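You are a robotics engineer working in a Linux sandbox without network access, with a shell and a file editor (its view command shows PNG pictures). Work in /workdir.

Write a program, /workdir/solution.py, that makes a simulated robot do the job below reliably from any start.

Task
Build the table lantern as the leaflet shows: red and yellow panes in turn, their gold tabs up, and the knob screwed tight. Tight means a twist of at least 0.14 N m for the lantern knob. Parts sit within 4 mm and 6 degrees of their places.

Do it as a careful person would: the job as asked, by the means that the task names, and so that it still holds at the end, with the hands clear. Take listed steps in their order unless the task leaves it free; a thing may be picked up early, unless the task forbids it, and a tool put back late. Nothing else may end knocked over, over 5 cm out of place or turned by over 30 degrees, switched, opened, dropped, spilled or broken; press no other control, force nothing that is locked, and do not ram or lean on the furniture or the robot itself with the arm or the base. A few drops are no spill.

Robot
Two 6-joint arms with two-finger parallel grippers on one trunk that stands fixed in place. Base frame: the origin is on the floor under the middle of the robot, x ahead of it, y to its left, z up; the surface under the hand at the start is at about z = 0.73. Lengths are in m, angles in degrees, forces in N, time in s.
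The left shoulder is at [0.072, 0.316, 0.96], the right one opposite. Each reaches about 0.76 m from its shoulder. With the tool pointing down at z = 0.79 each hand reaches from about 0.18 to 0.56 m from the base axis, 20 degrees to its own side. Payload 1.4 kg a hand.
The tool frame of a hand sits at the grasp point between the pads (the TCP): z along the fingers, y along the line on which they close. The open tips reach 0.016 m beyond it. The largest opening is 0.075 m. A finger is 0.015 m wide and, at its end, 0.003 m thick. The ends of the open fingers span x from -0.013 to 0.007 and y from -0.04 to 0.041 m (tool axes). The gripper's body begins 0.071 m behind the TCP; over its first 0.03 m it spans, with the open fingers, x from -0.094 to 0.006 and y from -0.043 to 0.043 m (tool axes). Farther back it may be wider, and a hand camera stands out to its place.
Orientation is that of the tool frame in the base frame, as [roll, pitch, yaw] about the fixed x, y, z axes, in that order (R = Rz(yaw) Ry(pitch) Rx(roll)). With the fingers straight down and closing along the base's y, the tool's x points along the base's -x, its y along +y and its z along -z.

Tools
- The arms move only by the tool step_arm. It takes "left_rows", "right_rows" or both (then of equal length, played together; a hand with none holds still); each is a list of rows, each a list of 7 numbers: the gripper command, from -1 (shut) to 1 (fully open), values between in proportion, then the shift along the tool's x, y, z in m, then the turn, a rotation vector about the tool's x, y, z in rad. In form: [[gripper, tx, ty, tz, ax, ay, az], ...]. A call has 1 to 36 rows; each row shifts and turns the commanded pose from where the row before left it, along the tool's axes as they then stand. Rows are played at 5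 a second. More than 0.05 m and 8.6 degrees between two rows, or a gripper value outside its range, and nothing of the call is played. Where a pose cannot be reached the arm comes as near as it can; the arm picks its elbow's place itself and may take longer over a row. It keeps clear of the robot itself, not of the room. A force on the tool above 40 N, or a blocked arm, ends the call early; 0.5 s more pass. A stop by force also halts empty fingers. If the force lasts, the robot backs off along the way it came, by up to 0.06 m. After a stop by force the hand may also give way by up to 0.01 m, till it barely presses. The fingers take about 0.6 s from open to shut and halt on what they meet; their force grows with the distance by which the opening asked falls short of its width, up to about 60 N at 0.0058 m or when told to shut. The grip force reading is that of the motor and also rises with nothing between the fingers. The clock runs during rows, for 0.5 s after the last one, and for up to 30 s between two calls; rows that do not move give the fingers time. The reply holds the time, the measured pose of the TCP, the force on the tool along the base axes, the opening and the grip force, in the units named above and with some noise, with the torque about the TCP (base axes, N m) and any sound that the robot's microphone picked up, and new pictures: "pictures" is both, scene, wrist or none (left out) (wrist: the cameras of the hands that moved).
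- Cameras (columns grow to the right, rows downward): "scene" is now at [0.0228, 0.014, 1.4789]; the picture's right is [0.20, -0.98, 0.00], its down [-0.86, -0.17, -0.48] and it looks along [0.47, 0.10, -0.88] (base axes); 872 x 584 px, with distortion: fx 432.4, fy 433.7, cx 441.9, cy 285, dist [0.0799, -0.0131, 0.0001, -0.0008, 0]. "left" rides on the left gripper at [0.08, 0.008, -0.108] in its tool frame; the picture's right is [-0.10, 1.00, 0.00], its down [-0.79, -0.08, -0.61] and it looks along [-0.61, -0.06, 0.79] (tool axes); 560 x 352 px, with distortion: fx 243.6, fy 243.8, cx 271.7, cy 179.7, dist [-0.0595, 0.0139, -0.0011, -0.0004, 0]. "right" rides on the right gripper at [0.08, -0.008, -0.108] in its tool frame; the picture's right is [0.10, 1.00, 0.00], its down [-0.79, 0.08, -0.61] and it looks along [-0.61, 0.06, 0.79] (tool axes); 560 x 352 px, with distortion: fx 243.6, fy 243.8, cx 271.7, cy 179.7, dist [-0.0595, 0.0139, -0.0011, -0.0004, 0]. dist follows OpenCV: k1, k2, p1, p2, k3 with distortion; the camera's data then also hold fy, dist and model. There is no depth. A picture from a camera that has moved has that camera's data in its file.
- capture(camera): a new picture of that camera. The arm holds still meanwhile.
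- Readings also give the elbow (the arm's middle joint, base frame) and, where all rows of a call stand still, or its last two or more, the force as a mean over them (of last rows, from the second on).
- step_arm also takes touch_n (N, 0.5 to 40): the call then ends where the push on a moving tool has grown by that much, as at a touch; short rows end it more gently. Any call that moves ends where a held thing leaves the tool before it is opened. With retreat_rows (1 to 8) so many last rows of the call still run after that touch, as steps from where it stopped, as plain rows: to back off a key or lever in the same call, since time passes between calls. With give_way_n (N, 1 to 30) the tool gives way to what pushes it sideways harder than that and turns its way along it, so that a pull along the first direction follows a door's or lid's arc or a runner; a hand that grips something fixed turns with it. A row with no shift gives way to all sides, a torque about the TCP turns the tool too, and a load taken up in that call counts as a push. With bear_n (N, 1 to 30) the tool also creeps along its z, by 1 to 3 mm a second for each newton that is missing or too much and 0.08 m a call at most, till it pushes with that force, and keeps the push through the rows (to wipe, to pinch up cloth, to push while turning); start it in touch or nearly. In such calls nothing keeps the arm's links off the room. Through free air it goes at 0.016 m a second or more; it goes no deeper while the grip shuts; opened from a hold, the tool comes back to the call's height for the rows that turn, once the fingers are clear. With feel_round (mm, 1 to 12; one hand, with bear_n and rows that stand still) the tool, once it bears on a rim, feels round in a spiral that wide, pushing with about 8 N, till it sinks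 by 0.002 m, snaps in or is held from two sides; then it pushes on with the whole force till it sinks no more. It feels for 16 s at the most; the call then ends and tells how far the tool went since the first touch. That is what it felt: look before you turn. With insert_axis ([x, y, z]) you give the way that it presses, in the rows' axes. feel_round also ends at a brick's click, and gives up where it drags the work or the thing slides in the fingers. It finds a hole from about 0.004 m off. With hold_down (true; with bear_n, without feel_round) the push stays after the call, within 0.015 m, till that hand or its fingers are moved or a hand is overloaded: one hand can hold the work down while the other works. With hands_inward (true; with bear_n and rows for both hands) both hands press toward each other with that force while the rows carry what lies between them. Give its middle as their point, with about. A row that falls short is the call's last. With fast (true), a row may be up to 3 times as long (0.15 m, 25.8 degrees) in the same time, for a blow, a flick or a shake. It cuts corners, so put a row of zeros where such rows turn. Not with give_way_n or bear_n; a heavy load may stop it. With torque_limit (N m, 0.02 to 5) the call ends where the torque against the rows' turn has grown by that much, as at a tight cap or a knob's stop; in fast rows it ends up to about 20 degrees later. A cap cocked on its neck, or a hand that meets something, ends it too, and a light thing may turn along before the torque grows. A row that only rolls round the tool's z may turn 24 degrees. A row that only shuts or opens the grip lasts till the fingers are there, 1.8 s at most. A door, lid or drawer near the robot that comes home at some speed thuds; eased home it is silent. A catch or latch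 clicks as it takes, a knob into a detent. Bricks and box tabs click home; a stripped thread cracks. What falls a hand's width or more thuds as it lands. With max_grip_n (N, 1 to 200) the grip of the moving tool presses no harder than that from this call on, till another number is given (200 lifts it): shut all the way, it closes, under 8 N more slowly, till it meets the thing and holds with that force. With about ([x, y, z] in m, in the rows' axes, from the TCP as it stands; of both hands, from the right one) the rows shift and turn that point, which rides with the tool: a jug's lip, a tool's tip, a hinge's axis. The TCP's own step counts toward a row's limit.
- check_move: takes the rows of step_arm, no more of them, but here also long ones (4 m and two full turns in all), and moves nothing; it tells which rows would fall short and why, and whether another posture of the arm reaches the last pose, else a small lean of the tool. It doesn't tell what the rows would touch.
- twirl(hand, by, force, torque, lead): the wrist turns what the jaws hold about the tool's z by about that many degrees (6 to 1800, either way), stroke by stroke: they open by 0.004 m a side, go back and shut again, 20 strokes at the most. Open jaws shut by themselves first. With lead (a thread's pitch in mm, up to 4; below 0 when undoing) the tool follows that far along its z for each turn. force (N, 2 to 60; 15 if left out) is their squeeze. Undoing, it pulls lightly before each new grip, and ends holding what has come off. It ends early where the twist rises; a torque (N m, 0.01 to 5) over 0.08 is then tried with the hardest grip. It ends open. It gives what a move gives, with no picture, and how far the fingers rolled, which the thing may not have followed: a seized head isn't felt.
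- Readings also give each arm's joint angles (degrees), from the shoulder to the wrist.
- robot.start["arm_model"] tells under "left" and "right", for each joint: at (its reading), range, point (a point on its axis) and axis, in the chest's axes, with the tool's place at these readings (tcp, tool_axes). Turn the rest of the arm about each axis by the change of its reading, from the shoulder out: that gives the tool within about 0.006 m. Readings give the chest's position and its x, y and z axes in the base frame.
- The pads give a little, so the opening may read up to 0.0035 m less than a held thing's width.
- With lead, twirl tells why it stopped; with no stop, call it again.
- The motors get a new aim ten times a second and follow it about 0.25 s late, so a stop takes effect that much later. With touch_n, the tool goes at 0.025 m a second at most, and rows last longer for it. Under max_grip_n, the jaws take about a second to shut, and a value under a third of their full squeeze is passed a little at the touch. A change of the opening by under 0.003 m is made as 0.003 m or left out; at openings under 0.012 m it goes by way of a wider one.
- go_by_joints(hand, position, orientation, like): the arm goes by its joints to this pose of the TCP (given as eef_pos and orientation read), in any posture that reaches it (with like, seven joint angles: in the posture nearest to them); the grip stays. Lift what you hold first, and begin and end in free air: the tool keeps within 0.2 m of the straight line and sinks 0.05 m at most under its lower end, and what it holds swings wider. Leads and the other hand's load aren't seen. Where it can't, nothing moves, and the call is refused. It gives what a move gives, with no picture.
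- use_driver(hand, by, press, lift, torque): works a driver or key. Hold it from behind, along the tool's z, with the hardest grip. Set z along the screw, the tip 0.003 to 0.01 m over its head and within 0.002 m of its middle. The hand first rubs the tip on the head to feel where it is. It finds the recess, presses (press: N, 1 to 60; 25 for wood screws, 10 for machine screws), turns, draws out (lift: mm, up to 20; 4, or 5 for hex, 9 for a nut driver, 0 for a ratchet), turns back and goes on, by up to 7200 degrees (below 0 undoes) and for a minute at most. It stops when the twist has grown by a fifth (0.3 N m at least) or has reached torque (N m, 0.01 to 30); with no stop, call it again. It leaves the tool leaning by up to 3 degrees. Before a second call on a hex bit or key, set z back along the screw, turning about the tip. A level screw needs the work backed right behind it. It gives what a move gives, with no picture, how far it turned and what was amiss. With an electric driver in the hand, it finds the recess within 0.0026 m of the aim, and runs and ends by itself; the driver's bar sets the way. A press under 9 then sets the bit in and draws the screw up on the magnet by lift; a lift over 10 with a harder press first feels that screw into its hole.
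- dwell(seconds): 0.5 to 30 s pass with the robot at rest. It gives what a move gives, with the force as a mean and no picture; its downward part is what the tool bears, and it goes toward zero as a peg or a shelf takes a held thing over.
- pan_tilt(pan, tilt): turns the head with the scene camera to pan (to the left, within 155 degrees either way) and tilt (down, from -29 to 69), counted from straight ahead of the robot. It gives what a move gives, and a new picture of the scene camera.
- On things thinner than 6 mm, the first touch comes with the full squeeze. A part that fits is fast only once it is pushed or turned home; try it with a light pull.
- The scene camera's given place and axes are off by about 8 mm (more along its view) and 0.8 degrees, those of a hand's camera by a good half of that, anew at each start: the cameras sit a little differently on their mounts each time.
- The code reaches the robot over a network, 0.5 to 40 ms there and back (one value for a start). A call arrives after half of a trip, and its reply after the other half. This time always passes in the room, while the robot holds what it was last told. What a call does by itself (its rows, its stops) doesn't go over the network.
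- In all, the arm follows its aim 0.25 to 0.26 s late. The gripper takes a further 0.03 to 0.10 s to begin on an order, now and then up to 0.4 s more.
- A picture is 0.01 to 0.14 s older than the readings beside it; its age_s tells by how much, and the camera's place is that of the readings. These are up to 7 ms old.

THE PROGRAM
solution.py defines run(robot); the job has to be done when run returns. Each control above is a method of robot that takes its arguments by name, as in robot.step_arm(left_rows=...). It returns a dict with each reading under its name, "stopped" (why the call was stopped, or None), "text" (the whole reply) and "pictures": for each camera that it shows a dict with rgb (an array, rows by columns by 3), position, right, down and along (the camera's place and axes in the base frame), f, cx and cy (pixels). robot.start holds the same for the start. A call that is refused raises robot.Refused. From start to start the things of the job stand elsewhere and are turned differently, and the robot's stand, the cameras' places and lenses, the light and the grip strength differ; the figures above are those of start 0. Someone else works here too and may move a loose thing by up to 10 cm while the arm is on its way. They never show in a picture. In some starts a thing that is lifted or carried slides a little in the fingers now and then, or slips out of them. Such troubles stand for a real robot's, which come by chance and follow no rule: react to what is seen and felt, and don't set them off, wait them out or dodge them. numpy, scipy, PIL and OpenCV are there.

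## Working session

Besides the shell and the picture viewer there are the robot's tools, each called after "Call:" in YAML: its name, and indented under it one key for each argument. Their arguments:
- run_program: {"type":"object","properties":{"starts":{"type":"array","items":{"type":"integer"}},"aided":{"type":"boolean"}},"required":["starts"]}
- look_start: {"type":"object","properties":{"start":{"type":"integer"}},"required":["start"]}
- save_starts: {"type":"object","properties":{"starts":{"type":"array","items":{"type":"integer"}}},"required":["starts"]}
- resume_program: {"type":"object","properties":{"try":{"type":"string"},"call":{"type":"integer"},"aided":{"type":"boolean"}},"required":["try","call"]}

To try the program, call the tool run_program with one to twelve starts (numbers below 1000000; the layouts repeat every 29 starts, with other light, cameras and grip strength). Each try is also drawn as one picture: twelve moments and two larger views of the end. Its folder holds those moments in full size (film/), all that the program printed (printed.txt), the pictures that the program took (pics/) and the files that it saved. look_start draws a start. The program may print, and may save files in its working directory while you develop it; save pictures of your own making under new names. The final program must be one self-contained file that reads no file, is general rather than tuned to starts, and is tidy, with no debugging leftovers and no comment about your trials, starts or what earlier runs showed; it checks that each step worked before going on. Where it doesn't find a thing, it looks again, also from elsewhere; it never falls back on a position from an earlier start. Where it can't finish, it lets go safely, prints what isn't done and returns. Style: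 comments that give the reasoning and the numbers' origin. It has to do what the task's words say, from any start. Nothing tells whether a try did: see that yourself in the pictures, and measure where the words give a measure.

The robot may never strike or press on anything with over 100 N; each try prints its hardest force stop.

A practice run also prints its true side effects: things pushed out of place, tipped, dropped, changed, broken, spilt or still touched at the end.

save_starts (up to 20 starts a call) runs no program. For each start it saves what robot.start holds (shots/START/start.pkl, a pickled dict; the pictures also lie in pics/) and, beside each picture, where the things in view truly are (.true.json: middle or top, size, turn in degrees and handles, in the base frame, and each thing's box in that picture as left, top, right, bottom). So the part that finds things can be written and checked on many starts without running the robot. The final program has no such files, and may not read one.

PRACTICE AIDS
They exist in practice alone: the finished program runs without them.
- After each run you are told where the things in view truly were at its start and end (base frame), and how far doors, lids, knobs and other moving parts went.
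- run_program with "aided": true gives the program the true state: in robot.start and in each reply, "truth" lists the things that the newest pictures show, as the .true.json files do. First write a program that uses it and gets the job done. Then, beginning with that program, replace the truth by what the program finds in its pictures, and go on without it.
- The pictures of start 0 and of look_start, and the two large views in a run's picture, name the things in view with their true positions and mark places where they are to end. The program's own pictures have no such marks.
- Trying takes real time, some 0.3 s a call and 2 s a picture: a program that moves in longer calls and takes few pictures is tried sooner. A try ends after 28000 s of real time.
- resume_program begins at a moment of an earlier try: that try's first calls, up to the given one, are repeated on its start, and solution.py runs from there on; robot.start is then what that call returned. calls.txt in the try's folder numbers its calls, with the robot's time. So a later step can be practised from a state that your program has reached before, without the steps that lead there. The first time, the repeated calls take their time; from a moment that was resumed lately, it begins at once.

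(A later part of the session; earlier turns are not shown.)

```bash
cd /workdir && cat src/g_arm* src/e_a_kin*
```

```text
# ---------------------------------------------------------------- the arms

def euler_pose(place, angles):
    return pose(place, Rotation.from_euler('xyz', angles, degrees=True).as_matrix())


def read_pose(reply, side):
    return euler_pose(reply[side + '_eef_pos'], reply[side + '_orientation'])


class Arm:
    """An arm as it truly stands, given its readings and the errors learnt so far."""

    # Errors of the six joints, in degrees: prior mean and spread, from fits of pictures to readings.
    # The rows multiply: 1, the gravity torque (N m), its sign, the last direction of travel, and 1
    # again for a rest that holds only while the posture changes little.
    ERRORS = np.array([[0, 0, 0, 1.5, 0, 0], [0, .047, .02, .35, .6, 0], [0, 0, 0, .1, .1, 0],
                       [-.15, -.045, 0, -.03, -.06, -.07], [0, 0, 0, 0, 0, 0]]) * DEG
    SPREADS = np.array([[.7, .7, .7, 2.2, 2.2, 2.2], [0, .03, .04, .2, .4, 0], [0, 0, 0, .1, .1, .05],
                        [.05, .04, .03, .04, .05, .06], [.08, .08, .08, .12, .15, .15]]) * DEG
    MASSES = [0, 1.3, 0.9, 0.45, 0.4, 0.7]      # kg, carried beyond each joint
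    STIFFNESS = np.array([80, 80, 110, 14, 10, 10])      # N m / rad, from pressing on the table
    LINKS = [link_shape(264, 38, 38), link_shape(252, 35, 70), link_shape(74, 35, 70)]
    WRIST = wrist_shape()

    def __init__(self, belief, start, side):
        self.belief, self.side = belief, side
        self.linkage = Linkage(start, side)
        self.base = Thing(belief, 'base', T=pose(self.linkage.base + mm(5, 0, 0), -0.6 * DEG * Y), cover=doubt([6, 4, 4], [.4, .6, .3]))
        self.errors = self.ERRORS.copy()
        belief.enrol(self, np.diag(self.SPREADS.ravel() ** 2))
        self.command = read_pose(start, side)
        self.q = self.linkage.joints(self.command)
        self.gap, self.grip, self.twist = start[side + '_finger_gap'], 1.0, 0.0
        self.travel = np.zeros(6)
        self.holding, self.span, self.weight = None, 0.0, 0.0      # of a held thing: its Grip, the gap on it, its weight
        # How far the command has to lead a joint that moves backward or forward; refined in use.
        self.lead = np.array([[-.25, -.6, -.58, -.46, -.38, -.4], [.25, .47, .5, .38, .38, .4]]) * DEG
        self.mount = inv(self.command) @ View(start['pictures'][side]).read
        self.camera = Thing(belief, side, parent=self, T=self.mount, cover=doubt([3, 2.5, 4.5], 0.35))

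    def factors(self, q, travel):
        T, points, axes = self.linkage.frames(q)
        ends = np.concatenate([points[..., 1:, :], T[..., None, :3, 3]], axis=-2)
        moments = (points + ends) / 2 * np.c_[self.MASSES]
        beyond = np.cumsum(moments[..., ::-1, :], axis=-2)[..., ::-1, :] - points * np.c_[np.cumsum(self.MASSES[::-1])[::-1]]
        torque = (np.cross(beyond, -9.81 * Z) * axes).sum(axis=-1)
        return np.stack(np.broadcast_arrays(1.0, torque, np.tanh(torque / 0.05), travel, 1.0), axis=-2)

    def bent(self, q, travel=None):
        """True joint angles for read ones."""
        return q + (self.factors(q, self.travel if travel is None else travel) * self.errors).sum(axis=-2)

    def sag(self, q):
        """The joints' give under each newton that hangs from the tool, with the sign that makes up for it."""
        T, points, axes = self.linkage.frames(q)
        return np.cross(axes, T[:3, 3] - points)[:, 2] / self.STIFFNESS

    def friction(self, q):
        """Each joint's friction against its usual one: the shoulder's grows with the torque on it, some 5.5 N m."""
        torque = abs(self.factors(q, self.travel)[1, 1]) + self.weight * abs(self.sag(q)[1]) * self.STIFFNESS[1]
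        return np.array([1, (2.1 + torque) / 7.6, 1, 1, 1, 1])

    def stoop(self, place):
        """The change of the joints, by the shoulder alone, that lowers a place by 1 m; and the way that the place takes."""
        _, points, axes = self.linkage.frames(self.q)
        way = np.cross(axes[1], place - points[1])
        return -np.eye(6)[1] / way[2], unit(way)

    def shift(self):
        return self.base.T @ pose(-self.linkage.base)

    def world(self, q=None):
        return self.shift() @ self.linkage.tool(self.bent(self.q if q is None else q))

    def joints_for(self, T, travel=None):
        """The readings at which the tool is truly at T (... x 4 x 4)."""
        q = true = self.linkage.joints(inv(self.shift()) @ T)
        for _ in range(2):
            q = q + true - self.bent(q, travel)
        return q

    def jacobian(self):
        _, points, axes = self.linkage.frames(self.bent(self.q))
        twists = adjoint(self.shift()) @ np.c_[np.cross(points, axes), axes].T
        J = self.base.jacobian()
        J[:, self.block] = np.hstack([twists * factor for factor in self.factors(self.q, self.travel)])
        return J

    def correct(self, step):
        self.errors = self.errors + step.reshape(self.errors.shape)

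    def moved(self, path):
        """Takes note of joint readings passed on the way, the last being the present one."""
        change = np.linalg.norm(path[-1] - self.q)
        for q in path:
            self.travel = np.clip(self.travel + (q - self.q) / (0.25 * DEG), -1, 1)
            self.q = q
        kept, rest = np.exp(-change / (40 * DEG)), slice(self.block.stop - 6, self.block.stop)
        self.errors[-1] *= kept
        self.belief.cover[rest] *= kept
        self.belief.cover[:, rest] *= kept
        self.belief.loosen(rest, np.diag(self.SPREADS[-1] ** 2) * (1 - kept ** 2))

    def bodies(self, q=None, gap=None):
        """(shape, pose in the room) of the jaws, the wrist and the three links."""
        T, points, axes = self.linkage.frames(self.bent(self.q if q is None else q))
        places = [T, T]
        for a, b in zip(points[1:4], points[2:5]):
            places.append(pose(a, np.c_[np.cross(axes[1], unit(b - a)), axes[1], unit(b - a)]))
        shapes = [jaw_shape(round((self.gap if gap is None else gap) / MM)), self.WRIST] + self.LINKS
        return [(shape, self.shift() @ place) for shape, place in zip(shapes, places)]


# ---------------------------------------------------------------- kinematics

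class Linkage:
    """One arm in closed form. Joints: swing, shoulder, elbow, wrist pitch, wrist yaw, roll.

    The three middle joints bend in one upright plane and are counted from straight up;
    the lengths and ranges are those of robot.start['arm_model'].
    """

    SHOULDER, UPPER, FORE, CRANK, WRIST = 0.02, 0.264, 0.245, 0.06, 0.074
    TCP = np.array([0.044, 0, 0.166])       # from the wrist's centre, in the tool's axes
    LOW = np.array([-140, -88, 14, -88, -88, -118]) * DEG       # the elbow is stretched at 14
    HIGH = np.array([140, 118, 175, 88, 88, 118]) * DEG

    def __init__(self, start, side):
        points = np.array(start['arm_model'][side]['point']) + start['chest position']
        self.base = np.array([*points[0, :2], points[1, 2]])

    def frames(self, q):
        """Tool pose, and a point on and the axis of each joint, for joint angles (... x 6)."""
        swing, shoulder, elbow, pitch, yaw, roll = np.moveaxis(q, -1, 0)
        out = np.stack([np.cos(swing), np.sin(swing), 0 * swing], axis=-1)
        across = np.cross(Z, out)

        def leaning(angle):
            return np.sin(angle)[..., None] * out + np.cos(angle)[..., None] * Z

        bend = shoulder + elbow + pitch
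        points = [self.base + 0 * out, self.base + self.SHOULDER * out]
        points.append(points[-1] + self.UPPER * leaning(shoulder))
        points.append(points[-1] + self.FORE * leaning(shoulder + elbow) + self.CRANK * leaning(shoulder + elbow - np.pi / 2))
        points += 2 * [points[-1] + self.WRIST * leaning(bend)]
        hinge = leaning(bend + np.pi / 2)
        z = np.cos(yaw)[..., None] * leaning(bend) - np.sin(yaw)[..., None] * across
        x = np.cos(roll)[..., None] * hinge + np.sin(roll)[..., None] * np.cross(z, hinge)
        T = np.zeros(q.shape[:-1] + (4, 4))
        T[..., :3, :3] = np.stack([x, np.cross(z, x), z], axis=-1)
        T[..., :3, 3] = points[-1] + T[..., :3, :3] @ self.TCP
        T[..., 3, 3] = 1
        return T, np.stack(points, axis=-2), np.stack([Z + 0 * out, across, across, across, hinge, z], axis=-2)

    def tool(self, q):
        return self.frames(q)[0]

    def joints(self, T):
        """Joint angles for tool poses (... x 4 x 4); out of reach, the elbow comes out below its range."""
        centre = T[..., :3, 3] - T[..., :3, :3] @ self.TCP - self.base
        swing = np.arctan2(centre[..., 1], centre[..., 0])
        c, s = np.cos(swing)[..., None], np.sin(swing)[..., None]
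        out, across = c * T[..., 0, :3] + s * T[..., 1, :3], c * T[..., 1, :3] - s * T[..., 0, :3]
        bend = np.arctan2(out[..., 2], T[..., 2, 2]) % (2 * np.pi)
        reach = np.hypot(centre[..., 0], centre[..., 1]) - self.SHOULDER - self.WRIST * np.sin(bend)
        rise = centre[..., 2] - self.WRIST * np.cos(bend)
        fore = np.hypot(self.FORE, self.CRANK)
        cosine = (reach ** 2 + rise ** 2 - self.UPPER ** 2 - fore ** 2) / (2 * self.UPPER * fore)
        knee = np.arccos(np.clip(cosine, -1, 1)) - np.maximum(cosine - 1, 0)
        shoulder = np.arctan2(reach, rise) - np.arctan2(fore * np.sin(knee), self.UPPER + fore * np.cos(knee))
        elbow = knee + np.arctan2(self.CRANK, self.FORE)
        return np.stack([swing, shoulder, elbow, bend - shoulder - elbow,
                         -np.arcsin(np.clip(across[..., 2], -1, 1)), np.arctan2(across[..., 0], across[..., 1])], axis=-1)

    def room(self, q):
        """The least angle left to the end of any joint's range; the elbow's stretch counts a third."""
        low = (q - self.LOW) * [1, 1, 1 / 3, 1, 1, 1]
        return np.minimum(low, self.HIGH - q).min(axis=-1)


def grasp(place, facing, pitch):
    """Tool pose at a place: the fingers point down, then swing up by pitch toward the heading `facing`."""
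    return pose(place, rot(facing * Z) @ rot((np.pi - pitch) * Y))
```

```bash
cd /workdir && cat src/j_hands*
```

```text
# ---------------------------------------------------------------- taking, fitting and setting down

# hold: the tool's pose in the part's frame; goal: which of the goals on offer.
Plan = namedtuple('Plan', 'arm grip hold goal')


class Hands(Moves):
    """Picks parts up and brings them into their seats or onto the table."""

    # The corners of the hand that come nearest to the table: fingertips, body, camera.
    KEEL = mm((6, 0, 15), (-7, 0, 15), (-94, 0, -65), (92, 0, -95), (111, 0, -120))
    LEAD_IN = 15 * MM       # a part is brought to this height over its first touch

    # ------------------------------------------------------------ choosing how

    def ease(self, arm, grip, poses, heights):
        """How well an arm can have each hold on a part at these poses and heights, in radians; -inf: not at all."""
        tools = poses[..., None, :, :] @ grip.holds
        true = inv(arm.shift()) @ tools
        room = np.min([arm.linkage.room(arm.linkage.joints(backed(true, h)) - arm.errors[0]) for h in heights], axis=0)
        lowest = (tools[..., 2, :3] @ self.KEEL.T).min(axis=-1) + tools[..., 2, 3] + heights[0]
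        able = (room > 2 * DEG) & (lowest > TABLE + 1.5 * MM) & (np.abs(tools[..., 2, 1]) < 0.6)
        lean = np.abs(np.arccos(-tools[..., 2, 2].clip(-1, 1)) - grip.tilt * DEG)
        return np.where(able, np.minimum(room, 15 * DEG) + 0.1 * room - 0.25 * lean, -np.inf)

    def ways(self, thing, T):
        """(arm, grip, ease of each hold) for taking a thing that stands at T (... x 4 x 4, all upright or all lying)."""
        grips = thing.kind.grips if T[..., 2, 2].mean() > 0.7 else thing.kind.side_grips
        return [(arm, grip, self.ease(arm, grip, T, (0, thing.kind.rise))) for arm in self.arms for grip in grips]

    def present_ways(self, thing):
        """The ways to take a thing as it stands now; a thing in the hand stays there."""
        if thing.parent in self.arms:
            return [(thing.parent, thing.parent.holding._replace(holds=inv(thing.T)[None]), np.array([20 * DEG]))]
        return [(arm, grip._replace(holds=grip.holds[take > -np.inf]), take[take > -np.inf]) for arm, grip, take in self.ways(thing, thing.world())]

    def heights(self, thing):
        """The heights over its seat at which a part must be within reach."""
        joint = thing.kind.joint
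        return np.linspace(joint.rest, joint.entry + self.LEAD_IN, 3)

    def prospect(self, ways, goals, heights):
        """The ease of the best way to one of the goals, by reach alone."""
        return np.max([np.minimum(take, self.ease(arm, grip, goals, heights).max(axis=-2)).max(axis=-1, initial=-np.inf)
                       for arm, grip, take in ways], axis=0)

    def choose(self, thing, goals, heights, worth=0):
        """The plan that leaves the joints most room and the hand clear at both ends, or None."""
        options = []
        for arm, grip, take in self.present_ways(thing):
            put = self.ease(arm, grip, goals, heights)
            merits = np.minimum(take, put) + 0.3 * (take + put) + np.reshape(worth, (-1, 1))
            # What has been tried in vain counts for less each time.
            for hold in [hold for tried, hold in thing.tries if tried is arm]:
                merits -= 8 * DEG * np.exp(-((grip.holds - hold)[:, :3, :3] ** 2).sum(axis=(1, 2)) / (20 * DEG) ** 2)
            options += [(merits[goal, hold], Plan(arm, grip, grip.holds[hold], goal)) for goal, hold in np.argwhere(np.isfinite(merits))]
        points, rooms = self.fixtures(thing), {}

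        def room(plan, T, heights):
            tool = T @ plan.hold
            key = (plan.arm, plan.grip.opening, heights[-1], (tool.round(3) + 0.0).tobytes())
            if key not in rooms:
                rooms[key] = min(self.clearance(plan.arm, plan.arm.joints_for(backed(tool, h)), points, plan.grip.opening, False)
                                 for h in heights)
            return rooms[key]

        # Up to 8 mm, each millimetre of room for the hand counts like a degree and a half of the joints'.
        best, best_merit = None, -np.inf
        for merit, plan in sorted(options, key=lambda option: -option[0]):
            if merit < best_merit or len(rooms) > 1200:
                break
            at_take = 8 * MM if thing.parent is plan.arm else room(plan, thing.world(), np.linspace(0, thing.kind.rise, 3))
            if at_take > 0.5 * MM:
                both = np.minimum([at_take, room(plan, goals[plan.goal], heights)], 8 * MM)
                merit -= 1.5 * DEG * (16 - both.sum() / MM)
                if both.min() > 0.5 * MM and merit > best_merit:
                    best, best_merit = plan, merit
        return best

    def free_poses(self, thing, rest, step, turns):
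        """Poses in which a thing can rest on the table clear of all others, with these headings."""
        corners = apply(rest, thing.shape.corners)
        places = self.grid(step, 0)
        poses = np.array([pose(place, turn * Z) for place in places[places[:, 0] < 0.62] for turn in turns])
        others = self.fixtures(thing)
        rim = corners[ConvexHull(corners[:, :2]).vertices]
        rim = np.vstack([rim, (rim + np.roll(rim, 1, axis=0)) / 2, rim / 2])
        rims = rim @ poses[:, :3, :3].transpose(0, 2, 1) + poses[:, None, :3, 3]
        clear = cKDTree(others[others[:, 2] < TABLE + 0.2, :2]).query(rims[..., :2], distance_upper_bound=0.02)[0].min(axis=1) > 15 * MM
        on_top = (np.abs(apply(inv(self.table), rims)[..., :2]) < TABLE_SIZE / 2 - 10 * MM).all(axis=(1, 2))
        return poses[clear & on_top] @ rest

    # ------------------------------------------------------------ doing it

    def marks(self):
        """The large things at rest, by which the cameras keep their bearings."""
        return [thing for thing in self.things[:6] if thing.parent not in self.arms]

    def confirm(self, cameras, things):
        """Looks at the things and at the large ones around; one that is not there ends the step."""
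        seen = self.look(cameras, [mark for mark in self.marks() if mark not in things] + things)
        for thing in things:
            if seen[thing] is False:
                raise Trouble('the %s is not where it was' % thing.name, thing)
        return seen

    def inspect(self, arm, things):
        """Looks with the hand's own camera, which cannot judge distance well, and with the two others across it."""
        return self.confirm([self.other(arm).camera, arm.camera, self.head], things)

    def post(self, arm, thing, hold, poses, heights):
        """Posts the other arm clear of this one's work at the poses, where it sees the last from the side."""
        stops = [raised(T, h) for T in poses for h in (0, heights[-1], 70 * MM)]
        busy = [body for T in stops for body in arm.bodies(arm.joints_for(T @ hold), 60 * MM) + [(thing.shape, T)]]
        target = poses[-1][:3, 3] + (heights[-1] + 0.01) * Z
        tips = thing.kind.joint.points if thing.kind.joint else TIP
        wanted = [point for h in mm(-8, 5, 20) for point in apply(raised(poses[-1], heights[-1] + h), tips)]
        return self.watch(self.other(arm), target, 25 * DEG, yaw_of(poses[-1] @ hold), busy, wanted)

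    def fetch(self, thing, plan, goal, heights):
        """Takes a thing, unless it is in the hand, and holds it over the goal, with the other hand looking on."""
        arm = plan.arm
        posted = self.post(arm, thing, plan.hold, [thing.world(), goal], heights)
        if not posted:
            self.park(self.other(arm))
        if thing.parent is not arm:
            self.take(thing, plan)
        self.travel(arm, raised(goal, heights[-1]) @ inv(thing.T))
        if not posted:
            self.post(arm, thing, plan.hold, [goal], heights)

    def take(self, thing, plan, lift=None):
        """Grips a thing and lifts it, if not by `lift`, then clear of what it sat in."""
        arm, grip, hold, _ = plan
        holder = [thing.parent] if thing.parent else []
        thing.tries = thing.tries + [(arm, hold)]
        self.open_jaws(arm, grip.opening)
        self.travel(arm, backed(thing.world() @ hold, thing.kind.rise))
        # Many like pictures from afar share their errors, and leave the filter surer than it should be.
        self.belief.loosen(thing.block, 0.5 * thing.play)
        seen = self.confirm([arm.camera], holder + [thing])[thing]
        self.line(arm, backed(thing.world() @ hold, 25 * MM))
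        if not self.confirm([arm.camera], holder + [thing])[thing] and not seen:
            raise Trouble('the %s does not show clearly' % thing.name, thing)
        self.line(arm, thing.world() @ hold, 5 * MM)
        self.settle(arm, thing.world() @ hold, mm((0, -20, 8), (0, 20, 8)), 1.2 * MM)
        self.relax(arm)
        self.shut_jaws(arm, grip.squeeze)
        # The pads give about a millimetre.
        if abs(arm.gap + 1.2 * MM - grip.width) > 3 * MM:
            self.open_jaws(arm, grip.opening)
            raise Trouble('the fingers did not close on the %s' % thing.name, thing)
        rise = thing.kind.joint.entry + self.LEAD_IN if thing.parent in self.family(self.foot) else thing.kind.rise
        self.grasped(thing, plan)
        self.line(arm, (raised if holder else backed)(arm.world(), lift or rise), 4 * MM)

    def grasped(self, thing, plan):
        """Notes that a thing is in the hand. The pads centre it and square it to themselves, but it may pivot between them."""
        arm, grip, hold, _ = plan
        thing.haunts = [(thing.parent, thing.T)] if thing.parent else []
        arm.holding, arm.span, arm.weight = grip, arm.gap, thing.kind.weight
        # This frame has y across the pads and z along the thing.
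        jaws = pose(apply(hold, PAD[:3, 3]), np.c_[np.cross(hold[:3, 1], Z), hold[:3, 1], Z])
        thing.pass_to(arm, doubt([.5, 4, .5], [4, 1.5, 4 if grip.contact == FACES else 1], jaws),
                      doubt([3, 0, 3], [7 * (grip.contact == BALL), 7, 2 * (grip.contact < FACES)], jaws))
        set_by_pads = [1, 3, 5][:grip.contact]
        jacobian = np.zeros((len(set_by_pads), Belief.SIZE))
        jacobian[:, thing.block] = adjoint(inv(jaws))[set_by_pads]
        self.belief.learn(jacobian, -jacobian[:, thing.block] @ step_between(inv(hold), thing.T),
                          np.diag(spread(0.3, [.5, 0, .4])[set_by_pads] ** 2))

    def let_go(self, arm):
        """Opens the hand on a thing that already counts as resting, and lifts it clear."""
        arm.weight = 0.0
        self.relax(arm)
        self.open_jaws(arm, arm.holding.opening)
        self.line(arm, backed(arm.world(), 30 * MM), 5 * MM)
        self.back_off(arm)

    def put_down(self, thing, goal):
        arm = thing.parent
        self.inspect(arm, [thing])
        # Aimed a little under the table, the soft arm gives the load up to it.
        self.line(arm, raised(goal, -1 * MM - 0.4 * MM * arm.weight) @ inv(thing.T), 3 * MM, free=False)
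        thing.lay(pose([*thing.world()[:2, 3], goal[2, 3]], goal[:3, :3]), 3, 3)
        self.let_go(arm)
        self.inspect(arm, [thing])

    def sink(self, thing, base, seat):
        """Lowers a part toward its seat as long as it goes; True if it gets there.

        Pressed onto a rim, a leaning tool skids off and drags the lantern along. So each step asks for little
        more than the part has reached, and only the middle of a long way, where it is guided, is gone in strides.
        """
        arm, joint = thing.parent, thing.kind.joint

        def place():
            return (inv(base.world() @ seat) @ thing.world())[:3, 3]

        push = 0.0
        while place()[2] > joint.rest + 1 * MM:
            before = place()
            depth = joint.entry - before[2]
            if depth < 2 * MM:
                way = 4 * MM - depth + push
                self.follow(arm, [arm.q + share * way * arm.stoop(thing.world()[:3, 3])[0] for share in (0.3, 0.6, 0.8, 1)])
                through, skid = place()[2] < joint.entry - 2 * MM, 0
            else:
                way = min(np.clip(min(2 * depth, before[2] - 16 * MM), 6 * MM, 40 * MM), before[2] - joint.rest + 1.5 * MM)
                self.line(arm, raised(base.world() @ seat, before[2] - way - push) @ inv(thing.T), max(2 * MM, way / 8), free=False)
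                through, skid = place()[2] < before[2] - 0.4 * way, np.linalg.norm((place() - before)[:2])
            if not through and (push or skid > 2 * MM or place()[2] < joint.home):
                break
            # Friction alone may hold the arm up by 4 mm. So much more is only 1 to 2 N, and tells that from a rim.
            push = 0.0 if through else 4 * MM
        return place()[2] < joint.home

    def insert(self, thing, base, seat):
        """Brings a held part into its seat on the base, and lets go once the cameras see it there.

        Each joint that moves lands 0.3 degrees off, which is 2 mm at the tip. So the part is lined up on the arc
        that the shoulder alone will lower it along, and the other joints stand still until it has entered.
        """
        arm, joint = thing.parent, thing.kind.joint

        def aim(height):
            mouth = raised(base.world() @ seat, joint.entry - 0.5 * MM)
            change, way = arm.stoop(mouth[:3, 3])
            return arm.world(arm.joints_for(mouth @ inv(thing.T)) - height * change), way

        thing.haunts = thing.haunts[:1] + [(base, seat)]
        self.inspect(arm, [base, thing])
        # The cameras are least sure along the hand's line of sight, so a miss is followed by tries along it.
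        for offset in mm(0, 0, 1.3, -1.3, 2.5, -2.5):
            self.line(arm, aim(5 * MM)[0], 4 * MM)
            self.inspect(arm, [base, thing])
            T, way = aim(4 * MM)
            self.settle(arm, pose(offset * heading(yaw_of(T))) @ T, apply(thing.T, joint.points), joint.tolerance, way)
            for _ in range(2):
                if not self.sink(thing, base, seat):
                    break
                # A part that is pushed up in the fingers, or passes beside its seat, lets the hand sink all the same.
                self.inspect(arm, [base, thing])
                x, y, z = (inv(base.world() @ seat) @ thing.world())[:3, 3]
                if z < joint.home and np.hypot(x, y) < 6 * MM:
                    thing.seat(base, seat)
                    self.let_go(arm)
                    self.inspect(arm, [base, thing])
                    return
            self.belief.loosen(thing.block, 0.1 * thing.slip)
        raise Trouble('the %s does not go into its seat' % thing.name)
```

```bash
cd /workdir && cat src/k_job*
```

```text
# ---------------------------------------------------------------- the job

class Job(Hands):
    """The leaflet's steps: foot, candle, six posts, crown, six panes in turn, roof, knob."""

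    BOSS = 86.5 * MM        # on the roof: where the knob comes home
    TURNING = Grip(grasps(mm(0, 0, 11.5), [0], [35]), 28 * MM, 38 * MM, 20, 35)
    SWINGS = np.arange(63, -64, -7) * DEG       # a stroke, clockwise from above: the thread is right-handed
    FIRM = 55               # N: the grip for the last strokes

    def __init__(self, robot):
        super().__init__(robot)
        self.stages = [[self.candle], self.posts, [self.crown], self.panes, [self.roof], [self.knob]]
        self.idle_twists = [0.1]        # N m: the wrist's friction, as read while the knob runs free
        self.tight = False

    # ------------------------------------------------------------ seats

    def seats(self, part):
        """What a part sits on, and its seats there (seats x the turns in which it fits each)."""
        base, places, count = {
            'candle': (self.foot, [pose(FLOOR * Z)], 24),
            'post': (self.foot, raised(np.array(SOCKETS), FLOOR + 0.5 * MM), 24),
            'crown': (self.foot, [pose(CROWN * Z)], 6),
            'pane': (self.crown, raised(np.array(SLOTS), FLOOR - CROWN), 2),
            'roof': (self.crown, [pose(4 * MM * Z)], 6),
            'knob': (self.roof, [pose(92 * MM * Z)], 24)}[part.name]
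        return base, np.array(places)[:, None] @ spins(count)

    def seat_of(self, part):
        """Which seat a part is seen to sit in, well within the task's 4 mm and 6 degrees, or None."""
        base, seats = self.seats(part)
        for index, turns in enumerate(seats if part.parent is base and not part.lost else []):
            for seat in turns:
                step = step_between(seat, part.T)
                step[2] = max(step[2], 0)       # it cannot be lower than its seat
                if np.linalg.norm(step[:3]) < 3 * MM and np.linalg.norm(step[3:5 + bool(part.kind.period)]) < 4.5 * DEG:
                    return index
        return None

    def yellow_panes(self):
        """Green over red is about 0.25 on a red pane and 0.75 on a yellow one, and there are three of each."""
        for slant in (45, -45, 0, 60, -60, 20):
            votes = {pane: np.clip((np.array(pane.tints) - 0.52) / 0.1, -1, 1).sum() / (len(pane.tints) + 10) for pane in self.panes}
            ranked = sorted(votes, key=votes.get)
            if votes[ranked[3]] - votes[ranked[2]] > 0.5:
                return ranked[3:]
            # In the rack, only a slanting view gets past the neighbours.
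            pane = min(ranked[2:4], key=lambda pane: len(pane.tints))
            self.peer(pane.middle(), (55 - abs(slant) / 3) * DEG, yaw_of(pane.world()) + slant * DEG)
        raise Trouble('the panes do not show as three red and three yellow')

    def pane_orders(self, loose, free, crowns):
        """The orders of the free slots that give the loose panes their colours in turn, and the ease of each move (orders x panes x crowns)."""
        yellow, done = self.yellow_panes(), [(pane, pane.fitted - 1) for pane in self.panes if pane.fitted]
        orders = [order for order in itertools.permutations(free)
                  if len({(pane in yellow) ^ k % 2 for pane, k in [*zip(loose, order), *done]}) == 1]
        if not orders:
            raise Trouble('the colours of the panes are not in turn')
        goals, eases = crowns[:, None, None] @ self.seats(loose[0])[1][:, :1], []
        for pane in loose:
            ways = []
            for (arm, grip, take), turn in itertools.product(self.present_ways(pane), spins(2)):
                # Leaning outward by over 42 degrees, the hand would have its camera down among the panes opposite.
                holds = turn @ grip.holds
                ways.append((arm, grip._replace(holds=holds), take - 30 * DEG * (holds[:, 1, 2] > np.sin(42 * DEG))))
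            eases.append(self.prospect(ways, goals, self.heights(pane)[::2]))
        return orders, np.maximum(eases, -1)[np.arange(len(loose)), :, np.array(orders)]

    def choices(self, parts):
        """(part, seat) pairs still to do, the best first.

        The hand's camera hangs low behind the fingers, so it takes the nearest parts first and fills the farthest seats first.
        """
        base, seats = self.seats(parts[0])
        loose = [part for part in parts if not part.fitted]
        arm = min(self.arms, key=lambda arm: np.linalg.norm(arm.linkage.base - loose[0].world()[:3, 3]))
        loose.sort(key=lambda part: (part.parent not in self.arms, part.parent is not base,
                                     np.linalg.norm(part.world()[:2, 3] - arm.linkage.base[:2])))
        free = sorted(set(range(len(seats))) - {part.fitted - 1 for part in parts},
                      key=lambda k: -np.linalg.norm((base.world() @ seats[k, 0])[:2, 3] - arm.linkage.base[:2]))
        pairs = [(part, k) for k in free for part in loose]
        if parts is self.panes:
            orders, eases = self.pane_orders(loose, free, base.world()[None])
            ranked = sorted(zip(orders, eases[:, :, 0]), key=lambda entry: sorted(entry[1]), reverse=True)
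            # A move that needs the hand to lean far outward is made first, while the slots opposite are empty.
            pairs = list(dict.fromkeys((loose[i], order[i]) for order, ease in ranked for i in np.argsort(ease > -10 * DEG, kind='stable')))
        # A part in the hand, or one that hangs on the lantern, comes before all others.
        urgent = loose[0].parent in self.arms or loose[0].parent is base
        return [(part, k) for part, k in pairs if part is loose[0] or not urgent]

    # ------------------------------------------------------------ the steps

    def get_ready(self):
        """Finds everything with the head, then lets each hand's camera learn where its arm truly is."""
        self.survey(self.find_table(), self.head)
        self.seek(self.foot)
        for arm, thing in [(self.left, self.rack), (self.right, self.crown)]:
            for target in [self.foot, thing] if thing in self.known() else [self.foot]:
                if self.watch(arm, target.world()[:3, 3] + 0.05 * Z, 55 * DEG):
                    self.survey(self.picture(arm.camera), arm.camera)
            self.park(arm)
        for thing in self.things:
            if thing is not self.leaflet:
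                self.seek(thing)

    def convenience(self, feet):
        """For each pose of the foot, the ease of the hardest thing to be done on it."""
        places = {self.foot: feet}
        eases = []
        for parts in self.stages:
            base, seats = self.seats(parts[0])
            goals = places[base][:, None, None] @ seats
            places[parts[0]] = goals[:, 0, 0]
            if parts[0] is self.knob:
                eases.append(np.max([self.stroke(arm, goals[:, 0, 0, :3, 3])[1] for arm in self.arms], axis=0))
                continue
            if parts is self.panes:
                eases.append(self.pane_orders(parts, range(6), places[base])[1].min(axis=1).max(axis=0))
                continue
            ways = [(arm, grip, take.max(axis=0)) for arm, grip, take in self.ways(parts[0], np.array([part.world() for part in parts]))]
            if not parts[0].kind.period:        # round parts: one turn in the seat stands for all, with any heading of the hand
                goals = goals[:, :, :1]
                ways = [(arm, grip, take.max()) for arm, grip, take in ways]
            eases.append(self.prospect(ways, goals, self.heights(parts[0])[::2]).min(axis=1))
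        return np.maximum(eases, -10 * DEG).min(axis=0)

    def place_foot(self):
        """Where the lantern would stand out of easy reach, its foot is first set nearer, by as little as will do."""
        foot = self.foot
        self.seek(foot)
        now = -np.inf if foot.parent else self.convenience(foot.world()[None])[0]
        if now > 3 * DEG:
            return
        goals = self.free_poses(foot, EYE, 15 * MM, yaw_of(foot.world()) + np.arange(-24, 25, 12) * DEG)
        shifts = np.linalg.norm(goals[:, :2, 3] - foot.world()[:2, 3], axis=1)
        goals, shifts = goals[shifts < 0.18], shifts[shifts < 0.18]
        worth = np.minimum(self.convenience(goals), 8 * DEG)
        plan = self.choose(foot, goals, (0, 25 * MM), np.where(worth > now + 1.5 * DEG, 10 * (worth - 0.3 * shifts), -np.inf))
        if plan:
            self.fetch(foot, plan, goals[plan.goal], (0, 25 * MM))
            self.put_down(foot, goals[plan.goal])

    def shunt(self, part, goals=None):
        """Lays a part on the table, where given so that it can next be brought to one of the goals."""
        options = []
        for rest in part.kind.rests:
            upright = tilt_of(rest) < 1 * DEG
            turns = np.arange(0, part.kind.period or 1 if upright else 360, 20) * DEG
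            poses = self.free_poses(part, rest, 40 * MM, turns)
            # The way should be short, and end well away from the lantern.
            shift, aside = (np.linalg.norm(poses[:, :2, 3] - thing.world()[:2, 3], axis=1) for thing in (part, self.foot))
            worth = 3 * np.minimum(aside, 0.26) - 0.5 * shift
            if goals is not None and len(poses):
                worth += 2 * np.maximum(self.prospect(self.ways(part, poses), goals, self.heights(part)), -30 * DEG)
            options.append((poses, worth))
        poses, worth = map(np.concatenate, zip(*options))
        plan = self.choose(part, poses, (0, 25 * MM), worth)
        if not plan:
            raise Trouble('no hand can handle the %s where it is' % part.name)
        self.fetch(part, plan, poses[plan.goal], (0, 25 * MM))
        self.put_down(part, poses[plan.goal])

    def free_knob(self):
        """The knob comes last. Where the lantern will by then bar the way to it, it is laid elsewhere beforehand."""
        self.seek(self.knob)
        self.examine(self.knob)
        now = self.belief.save()
        for parts in self.stages[:-1]:
            base, seats = self.seats(parts[0])
            for part, turns in zip(parts, seats):
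                part.seat(base, turns[0])
        goals = self.roof.world() @ self.seats(self.knob)[1][0]
        barred = self.knob.parent or not self.choose(self.knob, self.knob.world()[None], (0, 25 * MM))
        self.belief.restore(now)
        if barred:
            self.shunt(self.knob, goals)

    def examine(self, part):
        """Which end of a lying part is which shows only from near."""
        if tilt_of(part.world()) > 45 * DEG and not part.parent:
            picture = self.peer(part.middle())
            if picture and not self.find(*picture, part):
                raise Trouble('the %s does not show from near' % part.name, part)

    def add_one(self, parts):
        """Fits one more of these parts."""
        if self.survey(self.picture(self.head), self.head):
            self.take_stock()
        base, seats = self.seats(parts[0])
        for thing in [base] + parts:
            self.seek(thing)
        if self.count_in(parts):
            return
        for _ in range(3):
            for part in parts:
                self.examine(part)
            choices = self.choices(parts)
            for part, k in choices:
                goals = base.world() @ seats[k]
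                plan = self.choose(part, goals, self.heights(part))
                if plan:
                    self.fetch(part, plan, goals[plan.goal], self.heights(part))
                    self.insert(part, base, seats[k, plan.goal])
                    if not self.count_in([part]):
                        raise Trouble('the %s does not sit right' % part.name)
                    return
            part, k = choices[0]
            self.shunt(part, base.world() @ seats[k])
        raise Trouble('the %s cannot be brought within reach of its seat' % part.name)

    def count_in(self, parts):
        """Ticks off those that are newly seen in their seats; True if there are any."""
        newly = [part for part in parts if not part.fitted and self.seat_of(part) is not None]
        for part in newly:
            part.fitted = 1 + self.seat_of(part)
            part.slip = doubt([2, 2, 0], [0, 0, 2])     # the lantern's top sways on its posts
        if self.roof in newly:
            # From here on only the stud matters, and the whole roof's outline would place it a millimetre off.
            self.roof.shape = roof_shape(whole=False)
            self.belief.loosen(self.roof.block, doubt([1, 1, 0.5], 0))
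        return bool(newly)

    def check_posts(self):
        """A jolt to the crown may let a post slip out and lean on it. Looks from both sides, and strikes such posts off."""
        for post in self.posts:
            post.slip = doubt(0.3, [4, 4, 0])
        for arm in self.arms:
            if self.watch(arm, self.foot.world()[:3, 3] + 0.09 * Z, 30 * DEG, 0):
                self.look([arm.camera], [self.foot, self.crown] + self.posts)
        for post in self.posts:
            post.fitted = 0 if self.seat_of(post) is None else 1 + self.seat_of(post)
        return all(post.fitted for post in self.posts)

    def right_posts(self):
        """Leaning posts stand up by themselves while the crown is lifted off their pins; the panes stay in its slots."""
        crown, heights = self.crown, (0, 18 * MM)
        self.seek(crown)
        if crown.parent is not self.foot:
            raise Trouble('the crown has come off')
        plan = None if self.check_posts() else self.choose(crown, crown.world()[None], heights)
        if plan:
            seat = min(self.seats(crown)[1][0], key=lambda T: np.linalg.norm(T - crown.T))
            for pane in self.panes:
                pane.pass_to(self.foot, FIXED, pane.slip)
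            self.post(plan.arm, crown, plan.hold, [crown.world()], heights)
            crown.fitted = 0
            self.take(crown, plan, heights[-1])
            self.insert(crown, self.foot, seat)
            self.check_posts()
        if not crown.fitted and not self.count_in([crown]):
            raise Trouble('the crown does not sit right')

    # ------------------------------------------------------------ screwing the knob down

    def stroke(self, arm, centres):
        """For a knob at these places: the heading in the middle of a stroke, and the ease of that stroke."""
        out = np.arctan2(centres[:, 1] - arm.linkage.base[1], centres[:, 0] - arm.linkage.base[0])
        stops = [(0, swing) for swing in self.SWINGS[::3]] + [(KINDS['knob'].rise, 0)]
        knobs = np.array([[pose(centre + height * Z, (middle + swing) * Z) for height, swing in stops] for centre, middle in zip(centres, out)])
        return out, self.ease(arm, self.TURNING, knobs, [0]).min(axis=(1, 2))

    def screw(self):
        """Turns the knob stroke by stroke. The hand cannot point straight down this high, so it leans and swings round."""
        knob, hold = self.knob, self.TURNING.holds[0]
        arm = max(self.arms, key=lambda arm: self.stroke(arm, knob.world()[None, :3, 3])[1][0])
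        middle, = self.stroke(arm, knob.world()[None, :3, 3])[0]
        at, lead = len(self.SWINGS) // 2, np.zeros(3)

        def tools(shift=0 * Z):
            return np.array([pose(knob.world()[:3, 3] + shift, (middle + swing) * Z) @ hold for swing in self.SWINGS])

        self.park(self.other(arm))
        self.open_jaws(arm, 50 * MM)
        self.travel(arm, tools(knob.kind.rise * Z)[at])
        self.confirm([arm.camera, self.head], [self.roof, knob])
        self.line(arm, tools()[at], 5 * MM)
        for _ in range(40):
            # The swing back ends off by much the same each time.
            self.trace(arm, tools(lead)[at::-1])
            lead -= 0.6 * (arm.world() @ inv(hold) - knob.world())[:3, 3]
            self.belief.loosen(knob.block, doubt([.1, .1, .4], 0))
            self.confirm([arm.camera], [self.roof, knob])
            self.settle(arm, tools()[0], PAD[None, :3, 3], 1.5 * MM)
            # Until the thread has taken, the hand bears down a little.
            proud = knob.T[2, 3] - self.BOSS
            at = self.turn(arm, tools(-1 * MM * (proud > 4.3 * MM) * Z), proud < 1.7 * MM)
            self.relax(arm)
            self.open_jaws(arm, self.TURNING.opening)
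            if self.tight:
                self.trace(arm, tools()[np.linspace(at, len(self.SWINGS) // 2, 10).round().astype(int)])
                self.line(arm, raised(arm.world(), knob.kind.rise), 5 * MM)
                return
        raise Trouble('the knob does not come tight')

    def turn(self, arm, path, firm):
        """Grips the knob and leads the hand along the path until the knob is tight; returns how far it got.

        A light grip lets the knob centre itself, but at 0.0075 N m for each newton it would slip before
        the knob is tight. So near the end the grip is firm, and the twist is felt every few degrees.
        The wrist's friction wanders by 0.06 N m, so the twist is taken well over the task's 0.14 N m.
        """
        self.shut_jaws(arm, self.FIRM if firm else self.TURNING.squeeze)
        if abs(arm.gap + 1.2 * MM - self.TURNING.width) > 3 * MM:
            raise Trouble('the fingers did not close on the knob')
        at, strain = 0, 0.0
        while at < len(path) - 1 and not self.tight:
            stretch = path[at:at + (10 if not firm else 3 if strain < 0.05 else 2)]
            self.trace(arm, stretch)
            at += len(stretch) - 1
            before, strain = strain, arm.twist - np.median(self.idle_twists)
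            self.tight = firm and (strain > 0.27 or min(before, strain) > 0.21)
            if not firm:
                self.idle_twists.append(arm.twist)
                if strain > 0.08:
                    firm = True
                    self.shut_jaws(arm, self.FIRM)
        return at

    # ------------------------------------------------------------ when something goes wrong

    def seek(self, thing):
        """Looks for a lost thing with the hands' cameras all over the table, beginning where it was last."""
        places = self.grid(0.2, 0.1)
        for place in sorted(places[places[:, 0] < 0.75], key=lambda place: np.linalg.norm(place - thing.world()[:3, 3])):
            if thing in self.known():
                return
            self.peer(place)
        if thing not in self.known():
            raise Trouble('the %s is nowhere to be seen' % thing.name)

    def withdraw(self):
        """Brings both arms to rest from wherever a step has left them."""
        for arm in self.arms:
            self.sync(arm)
            if arm.grip == -1 and not self.held(arm):
                self.open_jaws(arm, min(arm.gap + 12 * MM, JAW_SPAN))
            self.back_off(arm)
        for arm in sorted(self.arms, key=lambda arm: abs(arm.world()[1, 3])):
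            self.park(arm)

    def take_stock(self, suspect=None):
        """Clears the head's view and looks everything over; what is not where it was counts as lost until it is found."""
        self.withdraw()
        view = self.picture(self.head)
        missing = self.survey(view, self.head)
        if suspect and suspect.parent in self.arms:
            self.belief.loosen(suspect.block, 4 * suspect.slip)
        elif suspect and not suspect.astray() and suspect.root() not in missing:
            # What carries it may have been shifted, and a rack looks much the same one bay off.
            place = suspect.middle()
            self.find(view, self.head, suspect.root())
            if not suspect.fitted and np.linalg.norm(suspect.middle() - place) < 8 * MM:
                # The head sees it where a hand did not, so a hand has to look once more.
                suspect.mirages = suspect.mirages + [place]
                missing.append(suspect)
        for thing in missing:
            thing.lose()
        self.survey(view, self.head)

    def attempt(self, step, *arguments):
        """Does a step, taking stock and trying again up to four times."""
        suspect = None
        for tries in range(5):
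            try:
                if tries:
                    self.take_stock(suspect)
                return step(*arguments)
            except (Trouble, self.robot.Refused) as trouble:
                print('Trouble:', trouble)
                suspect = getattr(trouble, 'suspect', None)
        raise Trouble('a step failed five times')

    def build(self):
        for arm in self.arms:
            self.see_fingers(arm, View(self.robot.start['pictures'][arm.side]))
        self.attempt(self.withdraw)
        self.attempt(self.get_ready)
        self.attempt(self.place_foot)
        self.attempt(self.free_knob)
        for parts in self.stages:
            while not all(part.fitted for part in parts):
                self.attempt(self.add_one, parts)
            if parts is self.panes:
                self.attempt(self.right_posts)
        self.attempt(self.screw)
        self.attempt(self.check_posts)

    def finish(self):
        """Lays down whatever is still in a hand, and parks."""
        for arm in self.arms:
            if self.held(arm):
                self.shunt(self.held(arm))
        self.withdraw()

    def undone(self):
        names = [part.name for parts in self.stages for part in parts if not part.fitted]
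        return ['fit %d x %s' % (names.count(name), name) for name in dict.fromkeys(names)] + ['screw the knob tight'] * (not self.tight)


def run(robot):
    job = Job(robot)
    for task in (job.build, lambda: job.attempt(job.finish)):
        try:
            task()
        except Trouble as trouble:
            print('Giving up:', trouble)
    print('Not done: ' + ', '.join(job.undone()) if job.undone() else 'The lantern is built and its knob is tight.')
```

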